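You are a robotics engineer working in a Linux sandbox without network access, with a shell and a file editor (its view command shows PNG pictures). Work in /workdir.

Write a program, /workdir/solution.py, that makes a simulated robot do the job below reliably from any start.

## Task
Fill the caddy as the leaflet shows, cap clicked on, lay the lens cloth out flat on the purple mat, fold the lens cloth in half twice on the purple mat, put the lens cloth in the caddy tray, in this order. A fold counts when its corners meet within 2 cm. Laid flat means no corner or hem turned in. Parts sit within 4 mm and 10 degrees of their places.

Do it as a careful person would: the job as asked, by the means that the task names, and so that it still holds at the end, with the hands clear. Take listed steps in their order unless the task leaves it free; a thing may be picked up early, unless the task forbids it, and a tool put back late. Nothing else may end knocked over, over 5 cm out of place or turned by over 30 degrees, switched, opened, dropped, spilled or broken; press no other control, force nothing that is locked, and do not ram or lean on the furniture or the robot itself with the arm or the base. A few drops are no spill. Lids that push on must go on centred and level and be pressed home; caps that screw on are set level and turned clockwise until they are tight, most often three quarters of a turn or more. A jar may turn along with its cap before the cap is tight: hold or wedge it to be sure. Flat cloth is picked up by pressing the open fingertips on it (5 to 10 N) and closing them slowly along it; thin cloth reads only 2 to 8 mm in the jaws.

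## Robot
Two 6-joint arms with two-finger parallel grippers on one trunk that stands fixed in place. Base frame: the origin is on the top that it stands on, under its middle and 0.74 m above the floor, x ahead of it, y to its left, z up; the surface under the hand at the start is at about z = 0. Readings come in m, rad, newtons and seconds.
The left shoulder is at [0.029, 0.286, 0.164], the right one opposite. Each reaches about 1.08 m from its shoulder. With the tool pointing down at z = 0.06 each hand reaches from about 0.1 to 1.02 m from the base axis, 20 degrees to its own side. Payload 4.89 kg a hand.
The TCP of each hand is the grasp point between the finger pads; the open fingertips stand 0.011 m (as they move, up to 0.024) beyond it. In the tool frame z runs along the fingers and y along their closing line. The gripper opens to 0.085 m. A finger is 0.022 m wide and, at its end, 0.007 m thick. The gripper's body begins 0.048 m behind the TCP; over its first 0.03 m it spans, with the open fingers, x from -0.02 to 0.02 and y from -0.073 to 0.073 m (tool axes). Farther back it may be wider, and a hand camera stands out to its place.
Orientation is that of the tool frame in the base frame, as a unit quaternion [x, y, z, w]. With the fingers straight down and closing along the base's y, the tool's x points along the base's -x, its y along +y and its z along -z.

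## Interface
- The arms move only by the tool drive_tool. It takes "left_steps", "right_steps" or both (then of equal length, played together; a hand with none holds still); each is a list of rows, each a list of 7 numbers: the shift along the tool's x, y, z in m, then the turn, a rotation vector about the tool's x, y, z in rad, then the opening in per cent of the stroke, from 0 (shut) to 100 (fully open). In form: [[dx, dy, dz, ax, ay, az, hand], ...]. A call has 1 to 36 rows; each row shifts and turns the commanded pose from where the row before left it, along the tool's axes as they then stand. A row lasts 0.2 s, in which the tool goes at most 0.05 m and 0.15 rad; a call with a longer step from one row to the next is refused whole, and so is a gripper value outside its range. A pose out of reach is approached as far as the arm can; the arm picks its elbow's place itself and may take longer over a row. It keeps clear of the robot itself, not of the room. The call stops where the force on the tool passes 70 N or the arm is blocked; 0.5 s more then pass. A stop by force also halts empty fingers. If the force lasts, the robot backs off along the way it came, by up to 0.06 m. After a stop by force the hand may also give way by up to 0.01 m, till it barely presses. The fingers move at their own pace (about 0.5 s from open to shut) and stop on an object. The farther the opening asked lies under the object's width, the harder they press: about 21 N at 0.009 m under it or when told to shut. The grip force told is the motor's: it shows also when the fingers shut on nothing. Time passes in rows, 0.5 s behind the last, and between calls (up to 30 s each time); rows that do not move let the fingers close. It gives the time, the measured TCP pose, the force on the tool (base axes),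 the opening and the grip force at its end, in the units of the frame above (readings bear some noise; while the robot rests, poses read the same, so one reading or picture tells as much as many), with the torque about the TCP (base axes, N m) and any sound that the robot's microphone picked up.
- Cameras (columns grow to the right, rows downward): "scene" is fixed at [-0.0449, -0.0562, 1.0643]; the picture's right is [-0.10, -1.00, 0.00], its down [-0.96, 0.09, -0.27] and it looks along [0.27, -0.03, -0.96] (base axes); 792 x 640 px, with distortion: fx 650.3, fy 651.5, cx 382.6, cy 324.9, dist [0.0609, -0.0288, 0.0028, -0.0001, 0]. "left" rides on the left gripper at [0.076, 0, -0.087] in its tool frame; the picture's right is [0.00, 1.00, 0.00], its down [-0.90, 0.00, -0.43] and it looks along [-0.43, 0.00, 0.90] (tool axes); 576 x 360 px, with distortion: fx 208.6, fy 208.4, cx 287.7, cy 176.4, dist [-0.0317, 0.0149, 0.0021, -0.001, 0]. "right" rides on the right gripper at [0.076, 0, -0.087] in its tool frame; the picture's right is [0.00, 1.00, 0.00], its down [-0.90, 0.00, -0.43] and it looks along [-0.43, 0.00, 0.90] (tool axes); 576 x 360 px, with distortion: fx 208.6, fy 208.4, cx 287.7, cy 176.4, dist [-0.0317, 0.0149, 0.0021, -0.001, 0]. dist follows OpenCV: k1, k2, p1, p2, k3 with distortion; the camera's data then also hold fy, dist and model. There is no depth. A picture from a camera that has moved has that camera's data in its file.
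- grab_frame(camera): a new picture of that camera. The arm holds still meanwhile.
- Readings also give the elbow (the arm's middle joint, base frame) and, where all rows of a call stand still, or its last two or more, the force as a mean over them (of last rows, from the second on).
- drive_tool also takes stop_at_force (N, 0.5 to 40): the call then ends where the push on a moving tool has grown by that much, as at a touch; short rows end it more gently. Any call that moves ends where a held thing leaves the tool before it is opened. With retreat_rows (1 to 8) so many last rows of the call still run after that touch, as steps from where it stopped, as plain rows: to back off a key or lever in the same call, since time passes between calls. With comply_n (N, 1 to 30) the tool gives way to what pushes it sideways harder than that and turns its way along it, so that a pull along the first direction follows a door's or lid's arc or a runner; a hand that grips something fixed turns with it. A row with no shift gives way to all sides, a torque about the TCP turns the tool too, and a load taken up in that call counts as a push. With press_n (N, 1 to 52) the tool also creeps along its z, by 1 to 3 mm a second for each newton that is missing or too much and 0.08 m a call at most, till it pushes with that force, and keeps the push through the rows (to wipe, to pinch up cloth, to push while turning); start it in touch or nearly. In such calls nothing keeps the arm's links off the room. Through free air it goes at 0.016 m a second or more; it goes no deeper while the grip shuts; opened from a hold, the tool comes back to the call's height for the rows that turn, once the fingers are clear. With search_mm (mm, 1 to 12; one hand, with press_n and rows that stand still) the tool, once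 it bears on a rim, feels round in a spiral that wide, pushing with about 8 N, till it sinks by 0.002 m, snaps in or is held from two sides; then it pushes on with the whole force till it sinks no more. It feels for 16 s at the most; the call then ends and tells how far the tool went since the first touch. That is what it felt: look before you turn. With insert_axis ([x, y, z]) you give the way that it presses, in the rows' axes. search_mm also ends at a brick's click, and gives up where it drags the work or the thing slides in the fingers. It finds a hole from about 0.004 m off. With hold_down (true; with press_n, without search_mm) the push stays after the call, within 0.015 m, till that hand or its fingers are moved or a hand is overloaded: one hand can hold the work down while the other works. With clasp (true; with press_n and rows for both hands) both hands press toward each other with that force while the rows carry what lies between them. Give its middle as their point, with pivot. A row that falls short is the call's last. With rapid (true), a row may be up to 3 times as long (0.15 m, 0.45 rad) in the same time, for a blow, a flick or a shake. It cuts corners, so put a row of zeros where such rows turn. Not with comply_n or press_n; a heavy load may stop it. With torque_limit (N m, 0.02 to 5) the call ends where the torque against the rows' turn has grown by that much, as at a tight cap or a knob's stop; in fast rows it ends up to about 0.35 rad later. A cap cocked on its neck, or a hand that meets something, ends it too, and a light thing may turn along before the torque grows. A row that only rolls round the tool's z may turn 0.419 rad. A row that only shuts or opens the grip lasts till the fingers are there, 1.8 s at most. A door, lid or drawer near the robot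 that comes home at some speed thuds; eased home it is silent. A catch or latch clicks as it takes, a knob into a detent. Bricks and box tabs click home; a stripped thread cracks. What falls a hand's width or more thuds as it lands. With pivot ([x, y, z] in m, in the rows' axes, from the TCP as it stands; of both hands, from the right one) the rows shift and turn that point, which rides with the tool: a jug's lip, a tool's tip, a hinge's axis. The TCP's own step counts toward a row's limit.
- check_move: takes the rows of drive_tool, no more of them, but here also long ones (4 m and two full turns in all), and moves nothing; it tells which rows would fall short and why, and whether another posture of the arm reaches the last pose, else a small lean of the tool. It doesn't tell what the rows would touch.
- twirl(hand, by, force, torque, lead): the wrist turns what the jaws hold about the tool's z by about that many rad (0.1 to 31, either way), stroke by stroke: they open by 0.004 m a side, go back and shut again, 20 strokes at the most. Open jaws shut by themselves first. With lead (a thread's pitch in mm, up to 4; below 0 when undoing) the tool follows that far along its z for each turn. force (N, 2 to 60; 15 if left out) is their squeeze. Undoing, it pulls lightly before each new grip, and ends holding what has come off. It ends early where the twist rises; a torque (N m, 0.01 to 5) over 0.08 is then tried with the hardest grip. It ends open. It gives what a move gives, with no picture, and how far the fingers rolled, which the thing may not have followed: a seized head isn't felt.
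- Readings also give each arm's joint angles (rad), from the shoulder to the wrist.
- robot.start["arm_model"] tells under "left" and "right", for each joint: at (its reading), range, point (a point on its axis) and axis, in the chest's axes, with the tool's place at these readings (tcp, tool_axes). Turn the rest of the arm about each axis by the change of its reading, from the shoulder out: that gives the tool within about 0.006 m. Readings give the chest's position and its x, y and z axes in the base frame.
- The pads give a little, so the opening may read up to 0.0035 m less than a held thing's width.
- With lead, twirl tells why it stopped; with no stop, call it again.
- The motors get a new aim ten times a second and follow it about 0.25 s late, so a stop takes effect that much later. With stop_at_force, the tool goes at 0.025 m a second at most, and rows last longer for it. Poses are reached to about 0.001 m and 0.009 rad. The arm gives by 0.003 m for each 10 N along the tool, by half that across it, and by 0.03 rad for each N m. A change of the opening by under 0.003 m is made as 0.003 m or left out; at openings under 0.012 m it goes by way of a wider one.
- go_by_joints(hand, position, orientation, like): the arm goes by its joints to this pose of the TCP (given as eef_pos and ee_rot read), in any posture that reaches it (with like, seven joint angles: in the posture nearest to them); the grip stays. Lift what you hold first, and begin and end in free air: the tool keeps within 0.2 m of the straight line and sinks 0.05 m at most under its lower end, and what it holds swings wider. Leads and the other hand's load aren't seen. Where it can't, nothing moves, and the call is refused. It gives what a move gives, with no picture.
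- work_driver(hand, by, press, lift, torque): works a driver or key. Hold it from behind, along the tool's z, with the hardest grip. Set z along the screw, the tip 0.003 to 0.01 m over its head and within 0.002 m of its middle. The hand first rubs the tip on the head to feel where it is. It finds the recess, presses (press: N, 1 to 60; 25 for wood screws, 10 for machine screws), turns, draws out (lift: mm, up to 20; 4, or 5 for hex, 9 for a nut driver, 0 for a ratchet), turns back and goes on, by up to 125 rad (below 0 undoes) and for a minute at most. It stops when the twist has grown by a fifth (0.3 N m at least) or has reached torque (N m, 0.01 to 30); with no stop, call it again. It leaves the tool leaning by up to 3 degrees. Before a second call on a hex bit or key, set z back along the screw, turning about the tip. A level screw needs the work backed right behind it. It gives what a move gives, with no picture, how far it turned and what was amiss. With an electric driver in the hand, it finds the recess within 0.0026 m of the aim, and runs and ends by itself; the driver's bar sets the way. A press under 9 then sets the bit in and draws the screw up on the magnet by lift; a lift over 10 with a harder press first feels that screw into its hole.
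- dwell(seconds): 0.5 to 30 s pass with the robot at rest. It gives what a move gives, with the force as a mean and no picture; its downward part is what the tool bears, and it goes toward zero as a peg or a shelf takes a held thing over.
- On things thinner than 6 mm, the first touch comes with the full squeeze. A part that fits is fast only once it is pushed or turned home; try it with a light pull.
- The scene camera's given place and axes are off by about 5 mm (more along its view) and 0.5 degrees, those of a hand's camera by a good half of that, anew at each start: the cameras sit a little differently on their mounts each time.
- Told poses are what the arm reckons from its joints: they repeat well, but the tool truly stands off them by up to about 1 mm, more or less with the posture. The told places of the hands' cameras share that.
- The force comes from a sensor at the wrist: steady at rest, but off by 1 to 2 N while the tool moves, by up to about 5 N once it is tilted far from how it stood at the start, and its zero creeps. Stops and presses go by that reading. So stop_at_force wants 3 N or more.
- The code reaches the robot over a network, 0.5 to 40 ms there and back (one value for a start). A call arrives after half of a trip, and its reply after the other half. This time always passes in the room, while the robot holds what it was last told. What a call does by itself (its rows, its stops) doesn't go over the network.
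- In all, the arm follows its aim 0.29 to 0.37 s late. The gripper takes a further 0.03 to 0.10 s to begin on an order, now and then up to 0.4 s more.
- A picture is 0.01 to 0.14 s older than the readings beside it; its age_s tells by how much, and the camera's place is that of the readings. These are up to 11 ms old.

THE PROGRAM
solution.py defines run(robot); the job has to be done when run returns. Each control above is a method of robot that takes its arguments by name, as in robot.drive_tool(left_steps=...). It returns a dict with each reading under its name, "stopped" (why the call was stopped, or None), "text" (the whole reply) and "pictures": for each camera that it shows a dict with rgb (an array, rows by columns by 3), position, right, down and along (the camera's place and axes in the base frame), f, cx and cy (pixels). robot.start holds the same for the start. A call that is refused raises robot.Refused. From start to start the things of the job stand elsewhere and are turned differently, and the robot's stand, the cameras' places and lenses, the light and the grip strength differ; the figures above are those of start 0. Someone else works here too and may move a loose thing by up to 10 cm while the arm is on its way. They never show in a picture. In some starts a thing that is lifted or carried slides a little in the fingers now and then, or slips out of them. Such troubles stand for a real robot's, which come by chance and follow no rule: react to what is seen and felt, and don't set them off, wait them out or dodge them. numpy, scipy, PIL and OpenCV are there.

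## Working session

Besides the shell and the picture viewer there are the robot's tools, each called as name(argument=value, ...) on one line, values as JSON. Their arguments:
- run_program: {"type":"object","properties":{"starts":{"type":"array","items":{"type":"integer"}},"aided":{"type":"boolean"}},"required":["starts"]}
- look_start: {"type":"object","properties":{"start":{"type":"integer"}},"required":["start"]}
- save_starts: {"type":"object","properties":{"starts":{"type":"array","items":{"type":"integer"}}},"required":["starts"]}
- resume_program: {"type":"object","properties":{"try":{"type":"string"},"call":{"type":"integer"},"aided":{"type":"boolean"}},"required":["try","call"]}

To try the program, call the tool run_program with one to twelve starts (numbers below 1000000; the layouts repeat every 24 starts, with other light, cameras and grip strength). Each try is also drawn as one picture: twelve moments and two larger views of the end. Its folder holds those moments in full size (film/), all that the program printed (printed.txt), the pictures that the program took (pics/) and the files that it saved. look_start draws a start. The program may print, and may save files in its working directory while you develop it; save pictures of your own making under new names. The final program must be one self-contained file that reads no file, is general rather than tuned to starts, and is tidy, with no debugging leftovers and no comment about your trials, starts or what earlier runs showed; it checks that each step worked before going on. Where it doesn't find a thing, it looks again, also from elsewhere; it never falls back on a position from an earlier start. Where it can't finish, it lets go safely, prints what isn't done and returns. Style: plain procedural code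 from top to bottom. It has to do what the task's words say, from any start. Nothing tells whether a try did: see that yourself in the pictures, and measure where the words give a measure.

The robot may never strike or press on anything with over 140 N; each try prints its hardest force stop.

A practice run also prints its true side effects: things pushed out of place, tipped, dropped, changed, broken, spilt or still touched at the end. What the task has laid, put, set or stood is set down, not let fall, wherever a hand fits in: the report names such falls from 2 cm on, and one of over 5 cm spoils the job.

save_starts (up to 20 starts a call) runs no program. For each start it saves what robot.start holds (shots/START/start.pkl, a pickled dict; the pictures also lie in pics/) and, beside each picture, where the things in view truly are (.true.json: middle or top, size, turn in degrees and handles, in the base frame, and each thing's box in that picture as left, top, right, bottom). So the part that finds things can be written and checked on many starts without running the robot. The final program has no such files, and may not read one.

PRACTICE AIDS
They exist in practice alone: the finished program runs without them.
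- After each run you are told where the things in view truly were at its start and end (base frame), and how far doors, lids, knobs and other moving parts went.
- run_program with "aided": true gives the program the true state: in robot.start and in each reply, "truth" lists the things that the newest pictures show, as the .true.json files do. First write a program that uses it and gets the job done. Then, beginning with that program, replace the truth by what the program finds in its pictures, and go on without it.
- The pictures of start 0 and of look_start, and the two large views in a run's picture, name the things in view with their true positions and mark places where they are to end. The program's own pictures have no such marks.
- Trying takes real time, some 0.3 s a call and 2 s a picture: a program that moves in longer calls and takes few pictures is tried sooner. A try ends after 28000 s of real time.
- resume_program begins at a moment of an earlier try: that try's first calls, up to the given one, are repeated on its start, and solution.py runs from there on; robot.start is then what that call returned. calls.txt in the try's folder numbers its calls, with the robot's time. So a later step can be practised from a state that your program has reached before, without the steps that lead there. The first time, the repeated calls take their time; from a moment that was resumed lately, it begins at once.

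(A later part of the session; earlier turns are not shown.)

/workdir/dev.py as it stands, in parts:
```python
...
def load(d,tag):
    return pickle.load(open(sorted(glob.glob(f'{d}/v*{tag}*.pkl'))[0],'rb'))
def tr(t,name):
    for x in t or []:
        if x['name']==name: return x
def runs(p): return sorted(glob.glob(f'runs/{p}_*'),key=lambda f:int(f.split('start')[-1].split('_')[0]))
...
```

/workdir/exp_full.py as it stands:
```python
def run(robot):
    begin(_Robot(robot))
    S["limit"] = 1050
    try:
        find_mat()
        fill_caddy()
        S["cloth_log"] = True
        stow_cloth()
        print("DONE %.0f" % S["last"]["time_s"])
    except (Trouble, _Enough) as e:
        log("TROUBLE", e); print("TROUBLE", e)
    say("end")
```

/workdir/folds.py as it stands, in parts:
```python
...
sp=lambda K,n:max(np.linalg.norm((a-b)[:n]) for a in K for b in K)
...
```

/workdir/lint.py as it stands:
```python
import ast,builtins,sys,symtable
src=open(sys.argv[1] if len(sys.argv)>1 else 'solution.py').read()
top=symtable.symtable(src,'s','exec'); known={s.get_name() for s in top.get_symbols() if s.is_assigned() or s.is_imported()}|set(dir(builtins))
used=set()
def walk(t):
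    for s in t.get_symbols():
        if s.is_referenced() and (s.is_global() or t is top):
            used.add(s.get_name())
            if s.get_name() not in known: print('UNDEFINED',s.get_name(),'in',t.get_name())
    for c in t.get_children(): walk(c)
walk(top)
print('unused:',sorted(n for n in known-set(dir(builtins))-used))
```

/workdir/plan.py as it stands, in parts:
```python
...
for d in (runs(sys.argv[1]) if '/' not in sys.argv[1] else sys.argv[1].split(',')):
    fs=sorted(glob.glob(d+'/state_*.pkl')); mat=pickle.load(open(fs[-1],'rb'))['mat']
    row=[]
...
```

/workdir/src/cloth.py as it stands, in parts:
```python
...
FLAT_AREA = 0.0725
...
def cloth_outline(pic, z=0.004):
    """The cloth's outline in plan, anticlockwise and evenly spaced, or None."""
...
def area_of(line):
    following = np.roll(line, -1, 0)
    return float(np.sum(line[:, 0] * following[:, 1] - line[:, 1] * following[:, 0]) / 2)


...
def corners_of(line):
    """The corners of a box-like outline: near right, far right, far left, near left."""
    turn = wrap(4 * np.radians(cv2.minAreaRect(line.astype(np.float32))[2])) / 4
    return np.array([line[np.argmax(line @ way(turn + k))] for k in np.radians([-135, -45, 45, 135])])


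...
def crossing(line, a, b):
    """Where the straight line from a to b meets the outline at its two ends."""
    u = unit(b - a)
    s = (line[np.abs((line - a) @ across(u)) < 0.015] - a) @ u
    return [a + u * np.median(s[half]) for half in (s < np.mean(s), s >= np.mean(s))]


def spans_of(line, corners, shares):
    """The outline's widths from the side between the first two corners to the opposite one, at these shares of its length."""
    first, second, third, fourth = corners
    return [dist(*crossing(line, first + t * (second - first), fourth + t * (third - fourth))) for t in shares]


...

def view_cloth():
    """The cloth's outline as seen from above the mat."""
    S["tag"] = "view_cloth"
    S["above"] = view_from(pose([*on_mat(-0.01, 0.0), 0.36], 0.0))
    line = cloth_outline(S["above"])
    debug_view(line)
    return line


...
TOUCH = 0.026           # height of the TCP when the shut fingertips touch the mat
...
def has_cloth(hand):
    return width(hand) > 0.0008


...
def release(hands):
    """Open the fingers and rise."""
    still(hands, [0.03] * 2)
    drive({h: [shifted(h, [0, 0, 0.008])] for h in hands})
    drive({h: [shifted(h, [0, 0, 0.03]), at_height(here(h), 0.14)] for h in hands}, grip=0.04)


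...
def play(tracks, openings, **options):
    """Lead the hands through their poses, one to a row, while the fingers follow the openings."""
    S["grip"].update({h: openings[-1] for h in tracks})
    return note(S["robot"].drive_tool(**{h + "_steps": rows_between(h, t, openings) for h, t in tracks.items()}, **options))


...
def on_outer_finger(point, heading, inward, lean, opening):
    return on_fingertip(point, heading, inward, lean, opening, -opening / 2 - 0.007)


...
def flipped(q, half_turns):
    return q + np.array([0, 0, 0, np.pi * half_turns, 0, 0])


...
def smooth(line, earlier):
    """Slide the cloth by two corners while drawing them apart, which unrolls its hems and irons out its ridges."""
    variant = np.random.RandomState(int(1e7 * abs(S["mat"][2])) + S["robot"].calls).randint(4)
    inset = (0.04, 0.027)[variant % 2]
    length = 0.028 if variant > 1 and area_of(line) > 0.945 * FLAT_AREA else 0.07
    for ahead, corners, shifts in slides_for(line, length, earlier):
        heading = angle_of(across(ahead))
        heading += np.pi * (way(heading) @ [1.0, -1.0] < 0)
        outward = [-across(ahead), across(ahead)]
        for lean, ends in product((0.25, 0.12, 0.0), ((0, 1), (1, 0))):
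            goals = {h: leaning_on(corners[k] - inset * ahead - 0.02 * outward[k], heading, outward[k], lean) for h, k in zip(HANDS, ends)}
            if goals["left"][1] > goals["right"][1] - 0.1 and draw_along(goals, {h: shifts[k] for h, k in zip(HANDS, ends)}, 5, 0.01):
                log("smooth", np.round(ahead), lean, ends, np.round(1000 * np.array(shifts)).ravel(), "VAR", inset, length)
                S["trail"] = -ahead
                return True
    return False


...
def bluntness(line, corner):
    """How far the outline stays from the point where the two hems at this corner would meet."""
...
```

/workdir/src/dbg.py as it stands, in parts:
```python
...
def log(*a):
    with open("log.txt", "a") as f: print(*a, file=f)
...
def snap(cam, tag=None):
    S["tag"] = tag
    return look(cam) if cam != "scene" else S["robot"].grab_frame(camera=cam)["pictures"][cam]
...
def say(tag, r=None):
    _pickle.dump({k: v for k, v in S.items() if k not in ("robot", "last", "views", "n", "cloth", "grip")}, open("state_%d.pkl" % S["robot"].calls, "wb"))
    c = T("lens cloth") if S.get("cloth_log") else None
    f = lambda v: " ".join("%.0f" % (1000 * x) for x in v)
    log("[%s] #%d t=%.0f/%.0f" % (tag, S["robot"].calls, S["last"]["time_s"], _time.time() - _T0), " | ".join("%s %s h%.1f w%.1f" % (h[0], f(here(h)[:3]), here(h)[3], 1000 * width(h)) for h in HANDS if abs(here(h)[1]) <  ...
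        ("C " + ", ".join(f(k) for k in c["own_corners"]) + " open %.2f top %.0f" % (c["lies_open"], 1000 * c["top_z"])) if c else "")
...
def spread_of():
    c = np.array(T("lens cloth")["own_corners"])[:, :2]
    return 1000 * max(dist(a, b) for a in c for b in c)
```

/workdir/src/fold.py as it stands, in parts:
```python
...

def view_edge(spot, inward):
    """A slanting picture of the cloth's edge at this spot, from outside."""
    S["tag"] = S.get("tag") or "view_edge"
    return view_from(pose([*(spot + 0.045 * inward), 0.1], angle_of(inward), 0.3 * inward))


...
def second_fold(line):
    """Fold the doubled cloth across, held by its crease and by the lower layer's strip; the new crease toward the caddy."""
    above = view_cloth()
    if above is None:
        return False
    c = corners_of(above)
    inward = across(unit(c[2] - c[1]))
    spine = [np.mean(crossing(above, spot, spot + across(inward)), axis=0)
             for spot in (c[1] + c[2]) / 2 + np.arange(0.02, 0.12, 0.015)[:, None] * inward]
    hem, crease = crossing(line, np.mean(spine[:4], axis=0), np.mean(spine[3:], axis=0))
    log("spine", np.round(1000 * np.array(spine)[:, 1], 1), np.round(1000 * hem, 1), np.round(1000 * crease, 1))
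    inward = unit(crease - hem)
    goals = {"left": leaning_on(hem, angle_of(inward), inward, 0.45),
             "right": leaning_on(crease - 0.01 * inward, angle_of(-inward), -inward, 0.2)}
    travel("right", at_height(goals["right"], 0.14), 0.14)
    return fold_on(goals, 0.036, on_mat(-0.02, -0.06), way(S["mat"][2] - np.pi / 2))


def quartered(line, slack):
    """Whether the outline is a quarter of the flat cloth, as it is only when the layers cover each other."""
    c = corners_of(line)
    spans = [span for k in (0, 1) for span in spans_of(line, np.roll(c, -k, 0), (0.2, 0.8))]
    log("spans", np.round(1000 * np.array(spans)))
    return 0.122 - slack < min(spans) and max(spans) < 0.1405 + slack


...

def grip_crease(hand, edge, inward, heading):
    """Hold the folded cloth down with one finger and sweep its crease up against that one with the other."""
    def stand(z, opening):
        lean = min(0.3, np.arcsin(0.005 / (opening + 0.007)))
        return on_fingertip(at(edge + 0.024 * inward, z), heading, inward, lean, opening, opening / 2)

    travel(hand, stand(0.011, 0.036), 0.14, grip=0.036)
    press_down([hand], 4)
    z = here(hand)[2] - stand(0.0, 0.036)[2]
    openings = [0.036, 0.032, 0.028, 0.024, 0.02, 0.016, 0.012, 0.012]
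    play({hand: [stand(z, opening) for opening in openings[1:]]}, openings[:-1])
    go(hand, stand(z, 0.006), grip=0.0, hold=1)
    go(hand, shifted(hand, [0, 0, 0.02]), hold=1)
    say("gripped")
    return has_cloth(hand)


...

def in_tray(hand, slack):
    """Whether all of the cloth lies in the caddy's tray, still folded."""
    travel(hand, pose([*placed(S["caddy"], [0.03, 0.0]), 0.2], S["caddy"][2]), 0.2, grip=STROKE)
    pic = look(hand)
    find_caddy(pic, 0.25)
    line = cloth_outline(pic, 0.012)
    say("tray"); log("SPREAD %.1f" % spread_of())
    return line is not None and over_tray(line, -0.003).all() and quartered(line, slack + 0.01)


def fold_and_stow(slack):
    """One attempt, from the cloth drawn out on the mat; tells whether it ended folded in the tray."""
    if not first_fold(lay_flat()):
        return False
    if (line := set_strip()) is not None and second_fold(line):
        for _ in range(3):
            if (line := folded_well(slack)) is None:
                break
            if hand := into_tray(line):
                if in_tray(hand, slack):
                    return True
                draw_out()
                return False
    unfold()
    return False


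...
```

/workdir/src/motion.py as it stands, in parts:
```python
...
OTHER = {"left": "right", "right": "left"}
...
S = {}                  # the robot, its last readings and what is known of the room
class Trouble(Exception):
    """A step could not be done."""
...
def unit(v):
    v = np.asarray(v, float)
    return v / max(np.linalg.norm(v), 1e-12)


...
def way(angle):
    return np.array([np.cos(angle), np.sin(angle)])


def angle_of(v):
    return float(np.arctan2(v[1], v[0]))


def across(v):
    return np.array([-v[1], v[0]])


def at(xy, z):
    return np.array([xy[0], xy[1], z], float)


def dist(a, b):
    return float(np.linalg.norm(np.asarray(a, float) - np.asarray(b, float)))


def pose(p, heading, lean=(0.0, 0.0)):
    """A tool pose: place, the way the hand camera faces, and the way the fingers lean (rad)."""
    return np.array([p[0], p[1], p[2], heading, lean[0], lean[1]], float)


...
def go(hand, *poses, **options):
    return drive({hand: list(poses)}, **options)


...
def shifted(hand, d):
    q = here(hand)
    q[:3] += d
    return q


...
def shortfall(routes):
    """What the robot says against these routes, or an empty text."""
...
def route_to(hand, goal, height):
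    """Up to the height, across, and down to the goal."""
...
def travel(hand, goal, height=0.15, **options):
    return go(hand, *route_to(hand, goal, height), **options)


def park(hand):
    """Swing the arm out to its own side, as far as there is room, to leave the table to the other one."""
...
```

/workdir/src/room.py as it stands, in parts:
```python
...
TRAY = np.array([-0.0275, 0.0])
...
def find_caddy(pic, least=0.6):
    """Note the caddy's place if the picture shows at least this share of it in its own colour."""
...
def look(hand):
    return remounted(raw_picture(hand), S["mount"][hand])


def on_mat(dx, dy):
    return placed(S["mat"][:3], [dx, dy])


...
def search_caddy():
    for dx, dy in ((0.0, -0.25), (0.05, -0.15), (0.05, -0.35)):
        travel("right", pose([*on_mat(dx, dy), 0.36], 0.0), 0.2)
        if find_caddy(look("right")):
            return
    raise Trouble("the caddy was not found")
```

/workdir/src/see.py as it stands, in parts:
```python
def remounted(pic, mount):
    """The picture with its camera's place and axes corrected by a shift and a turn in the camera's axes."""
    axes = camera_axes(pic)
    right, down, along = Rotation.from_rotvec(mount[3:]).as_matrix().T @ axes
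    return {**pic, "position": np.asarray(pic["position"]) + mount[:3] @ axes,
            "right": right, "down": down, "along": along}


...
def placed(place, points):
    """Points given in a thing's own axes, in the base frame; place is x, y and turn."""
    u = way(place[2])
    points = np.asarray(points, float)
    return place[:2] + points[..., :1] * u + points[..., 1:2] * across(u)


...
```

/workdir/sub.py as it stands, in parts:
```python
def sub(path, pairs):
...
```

```bash
cd /workdir; cat src/see.py src/find.py src/dbg.py
```

```text
def remounted(pic, mount):
    """The picture with its camera's place and axes corrected by a shift and a turn in the camera's axes."""
    axes = camera_axes(pic)
    right, down, along = Rotation.from_rotvec(mount[3:]).as_matrix().T @ axes
    return {**pic, "position": np.asarray(pic["position"]) + mount[:3] @ axes,
            "right": right, "down": down, "along": along}


def in_sight(pixels):
    """Which pixels of a hand camera lie in the picture and beside the open fingers."""
    u, v = np.abs(pixels[..., 0] - 288), pixels[..., 1]
    limit = np.where(u < 50, 280, 194 + 0.5 * np.maximum(0, u - 100))
    return (u < 284) & (v > 3) & (v < limit)


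# ---------------------------------------------------------------- colours

def channels(pic, blur=0.8):
    return cv2.split(cv2.GaussianBlur(pic["rgb"] * pic.get("gain", np.ones(3, np.float32)), (0, 0), blur) + 4)


def grey_gain(pic):
    """The gain of each channel that makes the bare table grey."""
    c = pic["rgb"][:200].reshape(-1, 3).astype(np.float32) + 1
    pale = (c.max(1) < 1.5 * c.min(1)) & (c[:, 1] > 0.97 * np.sqrt(c[:, 0] * c[:, 2])) & (c[:, 1] > 70)
    return np.median(c[pale, 1:2] / c[pale], axis=0) if pale.any() else np.ones(3, np.float32)


def purple(pic):
    r, g, b = channels(pic)
    return ((g < 0.9 * np.sqrt(r * b)) & (b > 1.05 * r) & (r > 0.88 * g) & (g > 35)).astype(np.float32)


def teal(pic):
    r, g, b = channels(pic)
    return ((r < 0.75 * g) & (b > 0.9 * g) & (b < 1.3 * g) & (g > 30)).astype(np.float32)


def yellow(pic):
    r, g, b = channels(pic)
    return ((b < 0.48 * np.minimum(r, 1.15 * g)) & (g > 35) & (g > 0.76 * r)).astype(np.float32)


def green(pic):
    r, g, b = channels(pic, 0.6)
    return np.clip((g / np.maximum(r, b) - 1.06) / 0.2, 0, 1) * (g > 30)


def blue(pic):
    """Blue, but for the blend that shows where the caddy meets the mat."""
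    r, g, b = channels(pic, 0.6)
    blend = ndimage.maximum_filter(purple(pic), 5) * ndimage.maximum_filter(teal(pic), 5) * (b < 2 * r)
    return np.clip((b / r - 1.16) / 0.4, 0, 1) * (g > r + 0.12 * (b - r)) * (g < r + 0.65 * (b - r)) * (b > 30) * (1 - blend)


def largest(mask):
    labels, count = ndimage.label(mask)
    return labels == 1 + np.argmax(np.bincount(labels.ravel())[1:]) if count else mask


def outline_of(mask, grid):
    contours = cv2.findContours(mask.astype(np.uint8), cv2.RETR_EXTERNAL, cv2.CHAIN_APPROX_NONE)[0]
    c = max(contours, key=len)[:, 0]
    return grid[c[:, 1], c[:, 0]]


# ---------------------------------------------------------------- fitting edges

def placed(place, points):
    """Points given in a thing's own axes, in the base frame; place is x, y and turn."""
    u = way(place[2])
    points = np.asarray(points, float)
    return place[:2] + points[..., :1] * u + points[..., 1:2] * across(u)


def within(place, size, points, margin=0.0):
    """Whether the points lie inside the rectangle at this place, by at least the margin."""
    own = placed(np.array([0, 0, -place[2]]), np.asarray(points) - place[:2])
    return np.all(np.abs(own) < np.asarray(size) / 2 - margin, axis=-1)


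def box_edge(middle, size, margin, gap):
    """Points on a rectangle's sides, with their outward normals."""
    points, normals = [], []
    for axis in (0, 1):
        run = np.arange(margin - size[1 - axis] / 2, size[1 - axis] / 2 - margin + 1e-9, gap)
        for sign in (-1, 1):
            n = np.eye(2)[axis] * sign
            points.append(middle + n * size[axis] / 2 + run[:, None] * np.eye(2)[1 - axis])
            normals.append(np.tile(n, (len(run), 1)))
    return np.vstack(points), np.vstack(normals)


def ring_edge(middle, diameter):
    normals = way(np.linspace(0, 2 * np.pi, 24, endpoint=False)).T
    return middle + normals * diameter / 2, normals


def edge_pixels(pic, image, points, normals, z, reach):
    """Where the image falls most steeply along each normal, and whether that is a clear edge."""
    steps = np.linspace(-reach, reach, 41)
    line = points[:, None] + steps[:, None] * normals[:, None]
    level = np.broadcast_to(np.reshape(z, (-1, 1)), line.shape[:2])
    pixels = project(pic, np.dstack([line, level]))
    fall = -ndimage.gaussian_filter1d(sample(image, pixels), 1.5, axis=1, order=1, mode="nearest")
    peak = fall.max(1)
    weight = np.maximum(fall - 0.6 * peak[:, None], 0) * (np.abs(np.arange(41) - fall.argmax(1)[:, None]) < 8)
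    offset = (weight @ steps) / np.maximum(weight.sum(1), 1e-9)
    seen = in_sight(pixels).all(1)
    clear = seen & (np.abs(offset) < 0.8 * reach) & (peak > 0.3 * np.percentile(np.append(peak[seen], 0), 75))
    return project(pic, np.c_[points + offset[:, None] * normals, level[:, 0]]), clear


def edge_misses(pic, pixels, points, normals, z):
    """How far, in pixels, the seen edge lies from the model's."""
    r = rays(pic, pixels)
    depth = (z - pic["position"][2]) / r[:, 2]
    hits = pic["position"][:2] + r[:, :2] * depth[:, None]
    return ((hits - points) * normals).sum(1) * pic["f"] / depth
# ---------------------------------------------------------------- finding the parts

# radius, height, and for the upright parts their coloured bands (colour, from z, to z)
PARTS = {
    "brush": {"radius": 0.0065, "height": 0.013, "grasp": 0.027},
    "tube": {"radius": 0.011, "height": 0.072, "grasp": 0.066, "bands": [(green, 0.005, 0.021), (green, 0.053, 0.063)]},
    "bottle": {"radius": 0.015, "height": 0.099, "grasp": 0.07, "bands": [(blue, 0.051, 0.063)]},
    "cap": {"radius": 0.011, "height": 0.025, "grasp": 0.028, "bands": [(blue, 0.002, 0.025)]},
}


def upright_sightings(pic, name, foot=0.0):
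    """Places where a patch of the picture has the colour and the size of the part's band."""
    radius, found = PARTS[name]["radius"], []
    for colour, low, high in PARTS[name]["bands"]:
        weight = colour(pic)
        labels, count = ndimage.label(weight > 0)
        patches = np.arange(1, count + 1)
        weight *= weight > 0.35 * np.append(0, ndimage.maximum(weight, labels, patches))[labels]
        areas = ndimage.sum(weight, labels, patches)
        middles = np.reshape(ndimage.center_of_mass(weight, labels, patches), (-1, 2))[:, ::-1]
        keep = (areas > 6) & in_sight(middles)
        for area, ray in zip(areas[keep], rays(pic, middles[keep])):
            if ray[2] > -0.2:
                continue
            depth = (foot + (low + high) / 2 - pic["position"][2]) / ray[2]
            slant = unit(ray)
            face = 2 * radius * (high - low) * np.linalg.norm(slant[:2])
            xy = pic["position"][:2] + ray[:2] * depth
            if high < PARTS[name]["height"]:
                xy += 0.95 * radius * unit(ray[:2])
            else:
                face -= np.pi * radius ** 2 * slant[2]
            size = area / (face * (pic["f"] / depth) ** 2 * np.linalg.norm(ray))
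            if 0.4 < size < 1.7:
                found.append(np.array([*xy, size]))
    return found


def brush_sightings(pic, middle, half, foot=0.0):
    """Places and turns of a dark bar with a tan tip."""
    cell = 0.002
    grid = plan_grid(middle, half, cell)
    pixels = project(pic, np.dstack([grid, np.full(grid.shape[:2], foot + 0.008)]))
    r, g, b = (sample(c, pixels, 1.0) for c in channels(pic, 0.6))
    seen = in_sight(pixels)
    bright = ndimage.maximum_filter(cv2.blur(np.maximum(g, b), (3, 3)), 15)
    dark = seen * np.clip((0.62 - np.maximum.reduce([r, g, b]) / bright) / 0.15, 0, 1)
    tan = seen * np.clip((r / g - 1.05) / 0.09, 0, 1) * np.clip((g / b - 1.02) / 0.06, 0, 1) * (g < 1.6 * b)
    cells = np.argwhere((cv2.blur(dark, (3, 3)) > 0.7) & (ndimage.maximum_filter(tan, 45) > 0.5))
    turns = np.radians(np.arange(0, 360, 6))

    def mean_of(image, alongs, acrosses):
        spots = np.array([[placed(np.array([0, 0, turn]), [s, t]) for s in alongs for t in acrosses] for turn in turns])
        index = cells[:, None, None] + np.round(spots / cell).astype(int) + 32
        return np.pad(image, 32)[index[..., 0], index[..., 1]].mean(-1)

    handle, tip = np.linspace(-0.047, 0.019, 7), (0.036, 0.041, 0.046)
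    score = (0.7 * (mean_of(dark, handle, (-0.003, 0.003)) - mean_of(dark, handle[::2], (-0.017, 0.017)) / 2
                    - mean_of(dark, (-0.058, 0.028), (0.0,)) / 2)
             + 0.3 * (mean_of(tan, tip, (-0.003, 0.003)) - mean_of(tan, tip, (-0.015, 0.015)) / 2))
    found = []
    for i in sorted(np.flatnonzero(score.max(1) > 0.8), key=lambda i: -score[i].max()):
        if all(dist(grid[tuple(cells[i])], other[:2]) > 0.04 for other in found):
            found.append(np.array([*grid[tuple(cells[i])], turns[score[i].argmax()], score[i].max()]))
    return found


def fit_brush(pic, place, foot=0.0):
    """The brush's place from the edges of its dark handle."""
    points, normals = box_edge(np.array([-0.014, 0.0]), np.array([0.072, 0.013]), 0.003, 0.002)
    ferrule = normals[:, 0] > 0.5
    edge = (-channels(pic, 0.6)[1], points, normals, foot + np.where(ferrule, 0.013, 0.002), foot + np.where(ferrule, 0.013, 0.011))
    return fit_place(pic, place, [edge], (0.005, 0.003))


def sightings(pic, name, middle, half, foot=0.0):
    if name == "brush":
        return brush_sightings(pic, middle, half, foot)
    return [s for s in upright_sightings(pic, name, foot) if np.all(np.abs(s[:2] - middle) < half)]


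def sight_near(pic, name, xy, within, foot=0.0):
    """The part's place in the picture, if it is within that distance of xy."""
    seen = [s for s in sightings(pic, name, xy, (within + 0.07,) * 2, foot) if dist(s[:2], xy) < within]
    if not seen:
        return None
    nearest = min(seen, key=lambda s: dist(s[:2], xy))
    if name == "brush":
        place, share = fit_brush(pic, nearest[:3], foot)
        return place if share > 0.35 else None
    return np.array([*np.mean([s[:2] for s in seen if dist(s[:2], nearest[:2]) < 0.006], axis=0), 0.0])


def agreed_place(name, views):
    """The place at which the most views show the part, if at least two do."""
    best, place = 1.0, None
    for guess in (s for view in views for s in view):
        alike = [min(view, key=lambda s: dist(s[:2], guess[:2])) for view in views if view]
        alike = [s for s in alike if dist(s[:2], guess[:2]) < 0.009]
        support = sum(min(s[-1], 1.0) for s in alike)
        if len(alike) > 1 and support > best:
            best, place = support, np.array([*np.mean([s[:2] for s in alike], axis=0), guess[2] * (name == "brush")])
    return place


def cloth_cells(pic, z=0.015, cell=0.003):
    """Places in plan that the picture shows covered by the cloth."""
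    grid = plan_grid((0.25, -0.1), (0.5, 0.65), cell)
    return grid[largest(from_above(pic, yellow(pic), grid, z) > 0.5)]


def survey_stands():
    """Poses to look from: first across the table beside the mat, then down on the cloth, then from the other sides."""
    for dx, dy, heading in ((0.17, 0.04, 1.57), (0.02, 0.04, 1.57), (-0.12, 0.1, 1.75)):
        yield pose([*on_mat(dx, dy), 0.25], heading, 0.4 * way(heading))
    if len(S["cloth"]):
        middle = S["cloth"].mean(0)
        for heading, shift in ((2.6, (0.05, 0.0)), (1.6, (0.07, 0.03)), (2.0, (0.09, -0.02))):
            yield pose([*(middle + shift), 0.2], heading)
    for dx, dy, heading in ((0.1, 0.18, 1.0), (0.1, 0.3, -1.57), (-0.1, 0.3, -1.57), (0.05, 0.0, 0.0), (0.0, -0.05, -1.57)):
        yield pose([*on_mat(dx, dy), 0.25], heading, 0.3 * way(heading))


def survey(names):
    """Look over the table, from more places if need be, till the parts are found; gives those that are not."""
    park("left")
    views, missing, S["cloth"] = {name: [] for name in names}, list(names), []
    for count, stand in enumerate(survey_stands()):
        if count >= 3 and shortfall({"right": route_to("right", stand, 0.2)}):
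            continue
        travel("right", stand, 0.2, grip=STROKE)
        pic = look("right")
        if count == 2:
            S["cloth"] = cloth_cells(pic)
        for name in missing:
            views[name].append([s for s in sightings(pic, name, on_mat(-0.05, 0.0), (0.38, 0.46))
                                if all(dist(s[:2], seat_of(done)[:2]) > 0.04 for done in S["done"])])
        if count >= 2:
            found = {name: agreed_place(name, views[name]) for name in missing}
            S["parts"].update({name: place for name, place in found.items() if place is not None})
            missing = [name for name, place in found.items() if place is None]
            if not missing:
                break
    return missing
import time as _time, pickle as _pickle
_T0 = _time.time()
_N = {'brush': 'dust brush', 'tube': 'swab tube', 'bottle': 'mist bottle', 'cap': 'mist bottle cap'}
_TR = {}
def log(*a):
    with open("log.txt", "a") as f: print(*a, file=f)
def T(name):
    return _TR.get(_N.get(name, name))
def keep(p, cam, tag, truth=None):
    S["n"] = S.get("n", 0) + 1
    _pickle.dump(({**p, "gain": S["gain"].get(cam, np.ones(3, np.float32)), "mount": S["mount"].get(cam)}, truth, {k: v for k, v in S["last"].items() if k not in ("pictures", "truth", "text", "arm_model")}), open("v%03d_%s_%s.pkl" % (S["n"], cam, tag or ""), "wb"))
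def snap(cam, tag=None):
    S["tag"] = tag
    return look(cam) if cam != "scene" else S["robot"].grab_frame(camera=cam)["pictures"][cam]
class _Robot:
    def __init__(self, robot):
        self.r = robot; self.start = robot.start; self.Refused = robot.Refused; self.calls = 0
        for t in robot.start.get("truth", []): _TR[t["name"]] = t
    def __getattr__(self, name):
        def call(**k):
            r = getattr(self.r, name)(**k); self.calls += 1
            for t in r.get("truth", []): _TR[t["name"]] = t
            if name == "grab_frame":
                p = r["pictures"][k["camera"]]
                if k["camera"] not in S["gain"] and k["camera"] != "scene": S["gain"][k["camera"]] = grey_gain(p)
                keep(p, k["camera"], S.pop("tag", None) or __import__("sys")._getframe(3).f_code.co_name, r.get("truth"))
            elif name == "check_move":
                if "fall short" in r["text"]: log("  check:", r["text"][:150].replace("\n", " "))
            else:
                snd = [l for l in r["text"].split("\n") if "sound" in l.lower() or "heard" in l.lower()]
                if snd or (r.get("stopped") and "stop_at_force" not in k): log("  #%d t=%.0f STOP" % (self.calls, r["time_s"]), str(r.get("stopped"))[:160], snd)
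            return r
        return call
def restore():
    S.update(_pickle.loads(__import__("base64").b64decode(_STATE))); S["robot"].calls = _CALL0
def say(tag, r=None):
    _pickle.dump({k: v for k, v in S.items() if k not in ("robot", "last", "views", "n", "cloth", "grip")}, open("state_%d.pkl" % S["robot"].calls, "wb"))
    c = T("lens cloth") if S.get("cloth_log") else None
    f = lambda v: " ".join("%.0f" % (1000 * x) for x in v)
    log("[%s] #%d t=%.0f/%.0f" % (tag, S["robot"].calls, S["last"]["time_s"], _time.time() - _T0), " | ".join("%s %s h%.1f w%.1f" % (h[0], f(here(h)[:3]), here(h)[3], 1000 * width(h)) for h in HANDS if abs(here(h)[1]) < 0.85), ((r or {}).get("stopped") or "")[:70],
        ("C " + ", ".join(f(k) for k in c["own_corners"]) + " open %.2f top %.0f" % (c["lies_open"], 1000 * c["top_z"])) if c else "")
def debug_part(name, old, place):
    t = T(name)
    if t is None or place is None: return log("part", name, old, place)
    h = [k for k in HANDS if abs(here(k)[1]) < 0.85][0]
    u = way(here(h)[3]); e = place[:2] - t["centre"][:2]
    log("part", name, "survey err", np.round(1000 * (old[:2] - t["centre"][:2]), 1), "close err along %.1f across %.1f" % (1000 * e @ u, 1000 * e @ across(u)), "yaw %.1f" % (np.degrees(place[2]) - t["yaw"]) if name == "brush" else "")


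class _Enough(Exception): pass
def debug_view(line):
    say("view")
    if line is not None:
        c = corners_of(line); log("   area %.3f" % (area_of(line) / FLAT_AREA), "lacks", [int(round(1000 * v)) for v in lacks_of(c)], "blunt", [int(1000 * bluntness(line, k)) for k in c])
def debug_time():
    if S["last"]["time_s"] > S.get("limit", 1e9): raise _Enough()
def spread_of():
    c = np.array(T("lens cloth")["own_corners"])[:, :2]
    return 1000 * max(dist(a, b) for a in c for b in c)
```

```bash
cd /workdir; cat dev.py; cat folds.py; cat st.py; cat tray.py; python3 st.py 039
```

```text
import pickle,glob,sys,os,json
for _f in ('motion','cam','see','room','find'): exec(open(f'src/{_f}.py').read())
def load(d,tag):
    return pickle.load(open(sorted(glob.glob(f'{d}/v*{tag}*.pkl'))[0],'rb'))
def tr(t,name):
    for x in t or []:
        if x['name']==name: return x
def runs(p): return sorted(glob.glob(f'runs/{p}_*'),key=lambda f:int(f.split('start')[-1].split('_')[0]))
def show(ims,cols,name='view/a.png'):
    ims=list(ims); H=max(i.shape[0] for i in ims); W=max(i.shape[1] for i in ims)
    out=[]
    for i in ims:
        if i.ndim==2: i=np.dstack([i]*3)
        c=np.zeros((H,W,3),np.uint8); c[:i.shape[0],:i.shape[1]]=np.clip(i,0,255); out.append(c)
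    while len(out)%cols: out.append(np.zeros((H,W,3),np.uint8))
    cv2.imwrite(name,np.vstack([np.hstack(out[i:i+cols]) for i in range(0,len(out),cols)])[:,:,::-1])
NM={'brush':'dust brush','tube':'swab tube','bottle':'mist bottle','cap':'mist bottle cap'}
def pics(d,tag=''):
    for f in sorted(glob.glob(f'{d}/v*{tag}*.pkl')):
        p,t,r=pickle.load(open(f,'rb'))
        yield os.path.basename(f)[1:-4],(remounted(p,p['mount']) if p.get('mount') is not None else p),t,r
# folds.py PREFIXES: per fold attempt, corner offsets after fold 1 and fold 2
import sys,glob,re,numpy as np
def C(l): return np.array([[int(v) for v in c.split()] for c in l.split(' C ')[1].split(' open')[0].split(', ')])
def attempts(d):
    out=[]; cur=None; lack=None
    for l in open(d+'/log.txt'):
        if l.startswith('   area') and float(l.split()[1])>0.9: lack=l.split(None,1)[1].strip()
        if l.startswith('[strip]') and ' C ' in l: cur={'one':C(l),'lack':lack}
        if l.startswith('[quarter]') and cur: cur['two']=C(l); out.append(cur)
        if l.startswith('[tray]') and out: out[-1]['tray']=C(l)
    for a in out:
        K=a['one']; o=np.argsort(K[:,1])
        a['idx']=[*o[2:][np.argsort(K[o[2:],0])],*o[:2][np.argsort(K[o[:2],0])][::-1]]
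    return out
sp=lambda K,n:max(np.linalg.norm((a-b)[:n]) for a in K for b in K)
if __name__=='__main__':
  for p in sys.argv[1].split(','):
    for d in sorted(glob.glob(f'runs/{p}_*'),key=lambda f:int(f.split('start')[-1].split('_')[0])):
        for a in attempts(d):
            U,L,l,u=a['one'][a['idx']]; f=lambda v:'%3d %3d'%tuple(v[:2])
            K=a['two'][a['idx']]
            print(d[5:8],d.split('start')[-1],'| U+',f(U-L),'z%2d U-'%U[2],f(u-l),'z%2d'%u[2],'L %d | rel L+: U+'%np.linalg.norm(L-l),f(K[0]-K[1]),'L-',f(K[2]-K[1]),'U-',f(K[3]-K[1]),'z',*['%2d'%z for z in K[:,2]],'| %2.0f/%2.0f'%(sp(K,2),sp(K,3)),'T %2.0f/%2.0f'%(sp(a['tray'],2),sp(a['tray'],3)) if 'tray' in a else '',a['lack'].replace('lacks ','').replace('blunt ','').replace(', ',' ') if len(sys.argv)>2 else '')
import sys,glob,re
for d in sorted(glob.glob(f'runs/{sys.argv[1]}_*'),key=lambda f:int(f.split('start')[-1].split('_')[0])):
    out=[]; t=0
    for l in open(d+'/log.txt'):
        m=re.search(r' t=(\d+)',l); t=m[1] if m else t
        if l.startswith('sits cap'): out.append(f'cap@{t}')
        elif l.startswith('   area'): out.append(l.split()[1][1:4] if l.split()[1][0]=='0' else l.split()[1][:4])
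        elif l.startswith('[taut'): out.append('|')
        elif l.startswith('smooth'): out.append({'[0.-1.]':'v','[-0.1.]':'^','[1.0.]':'>','[-1.-0.]':'<','[-1.0.]':'<','[0.1.]':'^','[-0.-1.]':'v','[1.-0.]':'>'}[l[7:l.index(']')+1].replace(' ','')]+{'0.25':'','0.12':"'",'0.0':'"'}[l[l.index(']')+1:].split()[0]])
        elif l.startswith('[held'): out.append(f'FOLD@{t}')
        elif l.startswith('strips'): out.append('s'+re.sub(r'\s+',',',re.search(r'\[\s*(.*?)\s*\]',l)[1]).join('()'))
        elif l.startswith('SPREAD'): out.append('<'+l.split()[1]+'>')
        elif l.startswith('[gripped'): out.append('TRAY')
        elif 'STOP' in l and '70' in l[:120] and 'force' in l: out.append('!70')
        elif l.startswith('TROUBLE'): out.append(l.strip())
    print(d.split('start')[-1]+':',' '.join(out),f'end@{t}')
import sys,glob,numpy as np
from folds import *
D=[]
for p in sys.argv[1].split(','):
  for d in sorted(glob.glob(f'runs/{p}_*'),key=lambda f:int(f.split('start')[-1].split('_')[0])):
    for a in attempts(d):
        if 'tray' not in a: continue
        K=a['two'][a['idx']]; T=a['tray'][a['idx']]
        k=(K-K[1])[[0,2,3],:2]; t=(T-T[1])[[0,2,3],:2]
        print(d[5:8],d.split('start')[-1],'| mat',*['%3d'%v for v in k.ravel()],'| tray',*['%3d'%v for v in t.ravel()],'| z',*['%2d'%z for z in T[:,2]],'| %2.0f %2.0f'%(sp(K,2),sp(T,2)))
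        if sp(K,2)<25: D.append(np.r_[k.ravel(),t.ravel()])
D=np.array(D); print('mean',D.mean(0).round(1)); print('sd',D.std(0).round(1)); print('sd diff',(D[:,6:]-D[:,:6]).std(0).round(1))
56: cap@178 .25 | .61 | .79 v' .86 < .89 > .98 < .99 ^' .99 FOLD@388 s(0.,0.) s(8.,7.5) .49 FOLD@450 .25 <16.6> TRAY <22.0> end@508
57: cap@119 .31 | .37 | .46 | .90 v' 1.00 FOLD@355 s(0.,0.) s(7.,7.5) .49 FOLD@417 .24 <11.4> TRAY <8.9> end@502
61: cap@159 .25 | .74 <' .91 >' .90 < .97 v' .96 > .96 < 1.00 FOLD@332 s(0.,0.) s(7.,7.) .49 FOLD@394 .24 <32.2> TRAY <19.4> end@452
68: cap@212 .26 | .40 | .62 | .94 v' .98 ^' .99 FOLD@439 s(3.,0.) s(8.,7.) .49 FOLD@503 .25 <16.0> TRAY <15.7> end@565
69: cap@118 .39 | .53 | .84 < .95 > 1.01 FOLD@294 s(-12.,0.) s(9.,4.5) s(9.,7.5) .49 FOLD@376 .26 <21.0> .26 .30 | .44 | .65 | .83 v' .92 > .97 < .96 > .97 > 1.00 FOLD@627 s(0.,0.) s(5.5,0.) s(6.,2.) s(7.5,3.5) s(9.,5.5) .48 FOLD@747 .27 <82.3> .27 .25 | .32 | .37 | .45 | .80 v' .90 ^' .98 v' .99 > .99 FOLD@1040 s(-12.2,0.) s(5.,6.) s(4.5,7.5) s(6.,8.5) .49 FOLD@1142 .25 <18.4> .25 .33 TROUBLE end@1213
70: cap@118 .28 | .49 | .80 v' .90 ^' .98 v' 1.00 FOLD@294 s(-20.1,0.) s(7.,5.5) s(7.,8.) .49 FOLD@377 .24 <18.4> .24 .35 | .42 | .55 | .89 v' .92 ^' .99 v' .98 < 1.00 ^' .99 FOLD@641 s(0.,0.) s(4.,5.) s(7.5,7.5) .49 FOLD@721 .23 <45.7> TRAY <17.0> end@799
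71: cap@122 .28 | .37 | .60 | .87 ^' .97 v' .98 < 1.00 ^' .99 FOLD@349 s(0.,0.) s(8.,8.5) .49 FOLD@413 .24 <24.3> .24 .33 | .65 | .85 v' .93 ^' .91 v' .98 < .99 ^' .97 v .99 v' .99 > .99 < 1.00 ^' .97 v' .99 | .94 ^' .96 v' .98 ^' .99 FOLD@836 s(0.,0.) s(6.,5.5) s(8.,8.) .49 FOLD@916 .24 <11.0> TRAY <19.9> end@976
72: cap@139 .28 | .34 | .58 | .86 v' .89 ^' .97 v' .98 < .99 FOLD@373 s(0.,0.) s(6.5,7.) s(7.5,7.5) .49 FOLD@457 .23 <13.2> TRAY <15.6> end@537
74: cap@245 .28 | .39 | .56 | .82 v' .94 ^' .97 v' .98 > .98 < .99 | .93 v' .96 ^' 1.00 FOLD@583 s(0.,0.) s(8.,7.5) .49 FOLD@656 .28 <142.0> .29 .33 | .46 | .92 v' .97 > .99 < .99 > .99 ^' .98 v' .99 < 1.00 FOLD@902 s(0.,0.) s(8.,8.) .49 FOLD@964 .25 <13.3> TRAY <12.5> end@1028
76: cap@125 .31 | .81 > .98 < 1.01 FOLD@254 s(0.,-13.6) s(6.,9.5) .49 FOLD@314 .23 <21.3> TRAY <18.6> end@392
79: cap@147 .25 | .48 | .64 | .67 | .91 v' .97 ^' .97 ^' .98 < 1.00 v' .99 v' .98 ^' 1.00 FOLD@483 s(0.,0.) s(7.5,6.5) .49 FOLD@542 .24 <15.1> TRAY <20.1> end@602
88: cap@120 .26 | .46 | .51 | .85 v' .80 ^' .96 v' .94 ^' .98 v' .97 ^' .99 > 1.01 FOLD@396 s(0.,0.) s(7.5,0.) s(8.,8.) .49 FOLD@478 .24 <39.1> TRAY <42.0> end@558
```

```bash
cd /workdir; cat > /tmp/v1.py <<'E'
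import glob,re,numpy as np,collections
res=collections.defaultdict(list)
for d in sorted(glob.glob('runs/039_start*')):
    L=open(d+'/log.txt').read().split('\n')
    area=None; pend=None
    for l in L:
        m=re.match(r'\s+area ([\d.]+) lacks \[(.*?)\] blunt \[(.*?)\]',l)
        if m:
            a=float(m.group(1)); lack=max(map(int,m.group(2).split(','))); bl=max(map(int,m.group(3).split(',')))
            if pend: res[pend[0]].append((pend[1],a,pend[2],lack,a>0.99 and lack<7 and bl<10)); pend=None
            area=(a,lack)
        m=re.search(r'VAR ([\d.]+) ([\d.]+)',l)
        if m: pend=((m.group(1),m.group(2),area[0]>0.945),area[0],area[1])
for k,v in sorted(res.items()):
    v=np.array(v,float); print(k,len(v),'area before %.3f after %.3f; lack before %.1f after %.1f; flat %.2f'%tuple(v.mean(0)), 'worse', int((v[:,1]<v[:,0]-0.01).sum()))
E
python3 /tmp/v1.py; grep -h -B1 HEIGHTS runs/039_start*/log.txt | grep -v '^--' | sed 's/.*C //' | paste - - | cut -c1-140
```

```text
('0.027', '0.028', True) 15 area before 0.980 after 0.996; lack before 14.8 after 8.7; flat 0.33 worse 1
('0.027', '0.07', False) 13 area before 0.875 after 0.963; lack before 41.3 after 19.8; flat 0.08 worse 0
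('0.027', '0.07', True) 13 area before 0.982 after 0.993; lack before 11.8 after 8.2; flat 0.23 worse 0
('0.04', '0.028', True) 16 area before 0.978 after 0.988; lack before 14.4 after 11.8; flat 0.31 worse 4
('0.04', '0.07', False) 18 area before 0.877 after 0.934; lack before 41.1 after 28.9; flat 0.00 worse 2
('0.04', '0.07', True) 10 area before 0.987 after 0.981; lack before 12.0 after 10.4; flat 0.10 worse 4
504 -90 3, 499 184 3, 224 175 3, 233 -97 3 open 0.99 top 8	HEIGHTS [-0.5  1.3]
462 87 4, 462 -185 7, 186 -180 3, 192 92 3 open 0.99 top 12	HEIGHTS [7.4 2.7]
230 -116 6, 500 -110 3, 492 163 3, 220 159 3 open 1.00 top 13	HEIGHTS [-0.1  6.5]
510 -121 5, 238 -123 4, 230 148 3, 506 152 5 open 1.00 top 9	HEIGHTS [-0.4  4.5]
503 -98 3, 494 169 14, 232 178 5, 227 -97 4 open 1.00 top 14	HEIGHTS [-2.  10.4]
261 -126 5, 530 -121 13, 532 149 8, 263 138 10 open 0.99 top 14	HEIGHTS [10.4  5.5]
532 -108 5, 537 165 11, 264 168 3, 269 -99 11 open 0.98 top 12	HEIGHTS [-4.3  8.5]
205 109 5, 203 -163 3, 479 -164 3, 472 112 7 open 1.00 top 11	HEIGHTS [-1.2  3.4]
175 -162 9, 445 -165 3, 448 110 3, 172 110 3 open 0.98 top 13	HEIGHTS [0.3 0.7]
525 -136 10, 521 135 3, 245 127 6, 254 -148 3 open 0.99 top 10	HEIGHTS [4.2 3.8]
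252 -139 3, 257 132 10, 523 138 3, 525 -136 3 open 0.99 top 15	HEIGHTS [-1.3  4.6]
190 86 3, 182 -189 3, 458 -193 3, 463 76 3 open 1.00 top 10	HEIGHTS [-1.6 -0.4]
494 57 3, 222 56 5, 228 -219 6, 499 -207 11 open 0.99 top 16	HEIGHTS [14.6  2.3]
226 51 3, 242 -221 5, 513 -205 6, 498 68 3 open 1.00 top 11	HEIGHTS [ 5.9 -0.1]
223 38 17, 489 43 8, 497 -228 3, 224 -234 14 open 1.00 top 17	HEIGHTS [2.2 8.6]
194 -156 3, 471 -149 4, 467 126 3, 190 122 7 open 1.00 top 9	HEIGHTS [ 2.4 -0.2]
515 155 3, 511 -117 5, 240 -115 3, 242 157 12 open 0.98 top 12	HEIGHTS [0.5 5.1]
470 -163 3, 478 112 6, 201 119 5, 197 -150 3 open 1.00 top 14	HEIGHTS [-3.1  5.3]
```

```bash
cd /workdir; cat > /tmp/v2.py <<'E'
exec(open('dev.py').read()); exec(open('src/cloth.py').read()); exec(open('src/fold.py').read())
from folds import attempts, sp
def log(*a): pass
for p in ('037','038','039'):
  for d in runs(p):
    st=sorted(glob.glob(d+'/state_*.pkl'))
    if not st: continue
    S.update(pickle.load(open(st[-1],'rb')))
    fs=sorted(glob.glob(d+'/v*.pkl'))
    for i,f in enumerate(fs[:-2]):
        if 'view_edge' in f and 'view_cloth' in fs[i+1] and 'view_cloth' in fs[i+2]:
            pp,t,r=pickle.load(open(f,'rb')); pic=remounted(pp,pp['mount'])
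            line=cloth_outline(pic); c=corners_of(line)
            pa,t1,_=pickle.load(open(fs[i+1],'rb')); la=cloth_outline(remounted(pa,pa['mount'])); ca=corners_of(la)
            if not 0.45<area_of(la)/FLAT_AREA<0.55: continue
            _,t2,_=pickle.load(open(fs[i+2],'rb'))
            K=1000*np.array(tr(t,'lens cloth')['own_corners']); o=np.argsort(K[:,1])
            idx=[*o[2:][np.argsort(K[o[2:],0])],*o[:2][np.argsort(K[o[:2],0])][::-1]]
            U,L,l,u=K[idx]; K2=1000*np.array(tr(t2,'lens cloth')['own_corners'])
            sp_=spans_of(la,np.roll(ca,-0,0),(0.15,0.5,0.85))
            print(p,d.split('start')[-1],'len %3.0f/%3.0f'%(1000*dist(c[1],c[2]),1000*dist(ca[1],ca[2])),'bl %2.0f %2.0f / %2.0f %2.0f'%tuple(1000*np.array([bluntness(line,c[2]),bluntness(line,c[1]),bluntness(la,ca[2]),bluntness(la,ca[1])])),'sp',*['%3.0f'%(1000*s) for s in sp_],'| U %3.0f L %3.0f z'%(np.linalg.norm((U-u)[:2]),np.linalg.norm((L-l)[:2])),*['%2.0f'%z for z in K[idx,2]],'| %2.0f'%sp(K2,2))
E
python3 /tmp/v2.py
```

```text
039 56 len 263/266 bl  2  8 /  3  7 sp 271 268 270 | U 262 L 275 z  5  3 10 10 | 17
039 57 len 272/266 bl  2  5 /  3  3 sp 274 270 271 | U 267 L 274 z  6  6  8 10 | 11
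039 61 len 276/267 bl 19  3 /  6  4 sp 277 274 272 | U 273 L 275 z  5  3  7 12 | 32
039 68 len 270/269 bl  1 95 /  2  1 sp 273 270 271 | U 272 L 276 z  8  8  4 13 | 16
039 69 len 270/266 bl  2  3 /  4  1 sp 277 273 270 | U 261 L 274 z 16  3  3  5 | 21
039 69 len 289/274 bl  8  1 /  1  1 sp 275 274 277 | U 259 L 268 z 26 15 11 20 | 82
039 69 len 276/266 bl  1  5 /  1  4 sp 271 269 270 | U 265 L 271 z 14  6 18 10 | 18
039 70 len 270/265 bl  4  1 /  3  5 sp 274 272 271 | U 269 L 271 z 12  9  6  6 | 18
039 70 len 276/270 bl 10  5 /  4  2 sp 270 270 275 | U 273 L 276 z  8  8  3  5 | 46
039 71 len 268/265 bl  2  9 /  3  2 sp 271 269 270 | U 266 L 276 z  6  3  3 14 | 24
039 71 len 272/268 bl  7  1 /  4  3 sp 171 270 273 | U 271 L 277 z  7  3  8  9 | 11
039 72 len 270/268 bl  1  1 /  1  1 sp 274 271 270 | U 270 L 276 z  5  3  5  6 | 13
039 74 len 279/268 bl  8  5 /  7  4 sp 274 270 272 | U 252 L 271 z 20 18  3 11 | 142
039 74 len 270/268 bl  1  8 /  5  2 sp 274 271 272 | U 269 L 276 z 10  3  3  9 | 13
039 76 len 268/266 bl  7  3 /  7  4 sp 277 274 275 | U 273 L 274 z  5  3  4  5 | 21
039 79 len 272/267 bl  5  1 /  3  2 sp 273 270 269 | U 268 L 275 z  9  3  5  7 | 15
039 88 len 276/267 bl  2  4 /  4  5 sp 274 270 270 | U 267 L 272 z  7  3 15 14 | 39
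```

```bash
cd /workdir; cp exp_full.py src/exp.py; cat > /tmp/e.py <<'E'
from sub import sub
sub('src/cloth.py',[
(('    variant = np.random','    for ahead, corners, shifts in slides_for'),'    length = 0.028 if area_of(line) > 0.945 * FLAT_AREA else 0.07\n'),
('corners[k] - inset * ahead','corners[k] - 0.027 * ahead'),
(', "VAR", inset, length',''),
])
sub('src/fold.py',[
('on_mat(-0.02, -0.06), way(S["mat"][2] - np.pi / 2))','on_mat(-0.02, -0.01), way(S["mat"][2] - np.pi / 2))'),
(('def grip_crease','def in_tray'),'''def scooping(edge, inward, heading, depth, opening, z=0.0025):
    """The pose, fingers leaning inward, that has the outer one's tip this far under the cloth's edge."""
    return on_outer_finger(at(edge + depth * inward, z), heading, inward, 0.7, opening)


def scoop(hand, crease):
    """Slip one finger under the folded cloth's crease and shut the other on it, so that all layers are held."""
    travel(hand, scooping(*crease, -0.013, 0.02, 0.006), 0.12, grip=0.02)
    go(hand, scooping(*crease, -0.012, 0.02), scooping(*crease, 0.014, 0.02), step=0.006)
    openings = [0.02, 0.016, 0.012, 0.012]
    play({hand: [scooping(*crease, 0.014, opening) for opening in openings[1:]]}, openings[:-1])
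    go(hand, scooping(*crease, 0.014, 0.006), grip=0.0, hold=1)
    go(hand, shifted(hand, [0, 0, 0.02]), hold=1)
    say("gripped")
    return has_cloth(hand)


def last_crease(line):
    """The middle of the folded cloth's last crease, and the way from there into the cloth."""
    c = corners_of(line)
    edge, far = crossing(line, (c[0] + c[1]) / 2, (c[2] + c[3]) / 2)
    return edge, unit(far - edge)


def draw_by_crease(line, stops):
    """Draw the folded cloth by its last crease through these poses; gives the hand that did, or None."""
    edge, inward = last_crease(line)
    for hand, flip in (("right", 0), ("right", 1), ("left", 1), ("left", 0)):
        crease = (edge, inward, angle_of(-across(inward)) + np.pi * flip)
        route = [pose([*(edge - 0.02 * inward), 0.06], crease[2])] + [flipped(q, flip) for q in stops]
        park(OTHER[hand])
        if not shortfall({hand: route_to(hand, scooping(*crease, -0.02, 0.02), 0.12) + route}):
            break
    else:
        raise Trouble("the folded cloth or the caddy tray is out of reach")
    gripped = scoop(hand, crease)
    if gripped:
        go(hand, *route, step=0.012)
    release([hand])
    say("released")
    return hand if gripped else None


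def neaten():
    """Draw the freshly folded cloth a little way along the mat, which unrolls the tips of its lowest layer."""
    line = view_cloth()
    say("fresh"); log("FRESH %.1f" % spread_of())
    if line is None or not quartered(line, 0.02):
        return False
    edge, inward = last_crease(line)
    draw_by_crease(line, [pose([*(edge - back * inward), z], angle_of(-across(inward))) for back, z in ((0.035, 0.06), (0.04, TOUCH + 0.01))])
    return True


def into_tray(line):
    """Draw the folded cloth over the caddy's rim and into the tray; gives the hand that did, or None."""
    if not find_caddy(S["above"], 0.25):
        search_caddy()
    return draw_by_crease(line, [pose([*placed(S["caddy"], TRAY + [0.0, y]), z], S["caddy"][2])
                                 for y, z in ((0.11, 0.075), (-0.05, 0.065), (-0.058, TOUCH + 0.008))])


'''),
('and second_fold(line):','and second_fold(line) and neaten():'),
('    return line is not None and over_tray','    snap(hand, "in_tray")\n    return line is not None and over_tray') if False else ('    pic = look(hand)\n    find_caddy(pic, 0.25)','    S["tag"] = "in_tray"\n    pic = look(hand)\n    find_caddy(pic, 0.25)'),
])
E
cat sub.py; python3 /tmp/e.py && ./build.sh && python3 lint.py; sed -n '/^def smooth/,/^def lacks/p' src/cloth.py; grep -n "def in_tray" -B3 -A3 src/fold.py
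```

```text
def sub(path, pairs):
    s=open(path).read()
    for a,b in pairs:
        if isinstance(a,tuple):
            i=s.index(a[0]); j=s.index(a[1],i) if a[1] else len(s); s=s[:i]+b+s[j:]
        else:
            assert s.count(a)==1,(path,a,s.count(a)); s=s.replace(a,b)
    open(path,'w').write(s)
UNDEFINED _STATE in restore
UNDEFINED _CALL0 in restore
unused: ['restore', 'run', 'snap']
def smooth(line, earlier):
    """Slide the cloth by two corners while drawing them apart, which unrolls its hems and irons out its ridges."""
    length = 0.028 if area_of(line) > 0.945 * FLAT_AREA else 0.07
    for ahead, corners, shifts in slides_for(line, length, earlier):
        heading = angle_of(across(ahead))
        heading += np.pi * (way(heading) @ [1.0, -1.0] < 0)
        outward = [-across(ahead), across(ahead)]
        for lean, ends in product((0.25, 0.12, 0.0), ((0, 1), (1, 0))):
            goals = {h: leaning_on(corners[k] - 0.027 * ahead - 0.02 * outward[k], heading, outward[k], lean) for h, k in zip(HANDS, ends)}
            if goals["left"][1] > goals["right"][1] - 0.1 and draw_along(goals, {h: shifts[k] for h, k in zip(HANDS, ends)}, 5, 0.01):
                log("smooth", np.round(ahead), lean, ends, np.round(1000 * np.array(shifts)).ravel())
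                S["trail"] = -ahead
                return True
    return False


def lacks_of(c):
201-                                 for y, z in ((0.11, 0.075), (-0.05, 0.065), (-0.058, TOUCH + 0.008))])
202-
203-
204:def in_tray(hand, slack):
205-    """Whether all of the cloth lies in the caddy's tray, still folded."""
206-    travel(hand, pose([*placed(S["caddy"], [0.03, 0.0]), 0.2], S["caddy"][2]), 0.2, grip=STROKE)
207-    S["tag"] = "in_tray"
```

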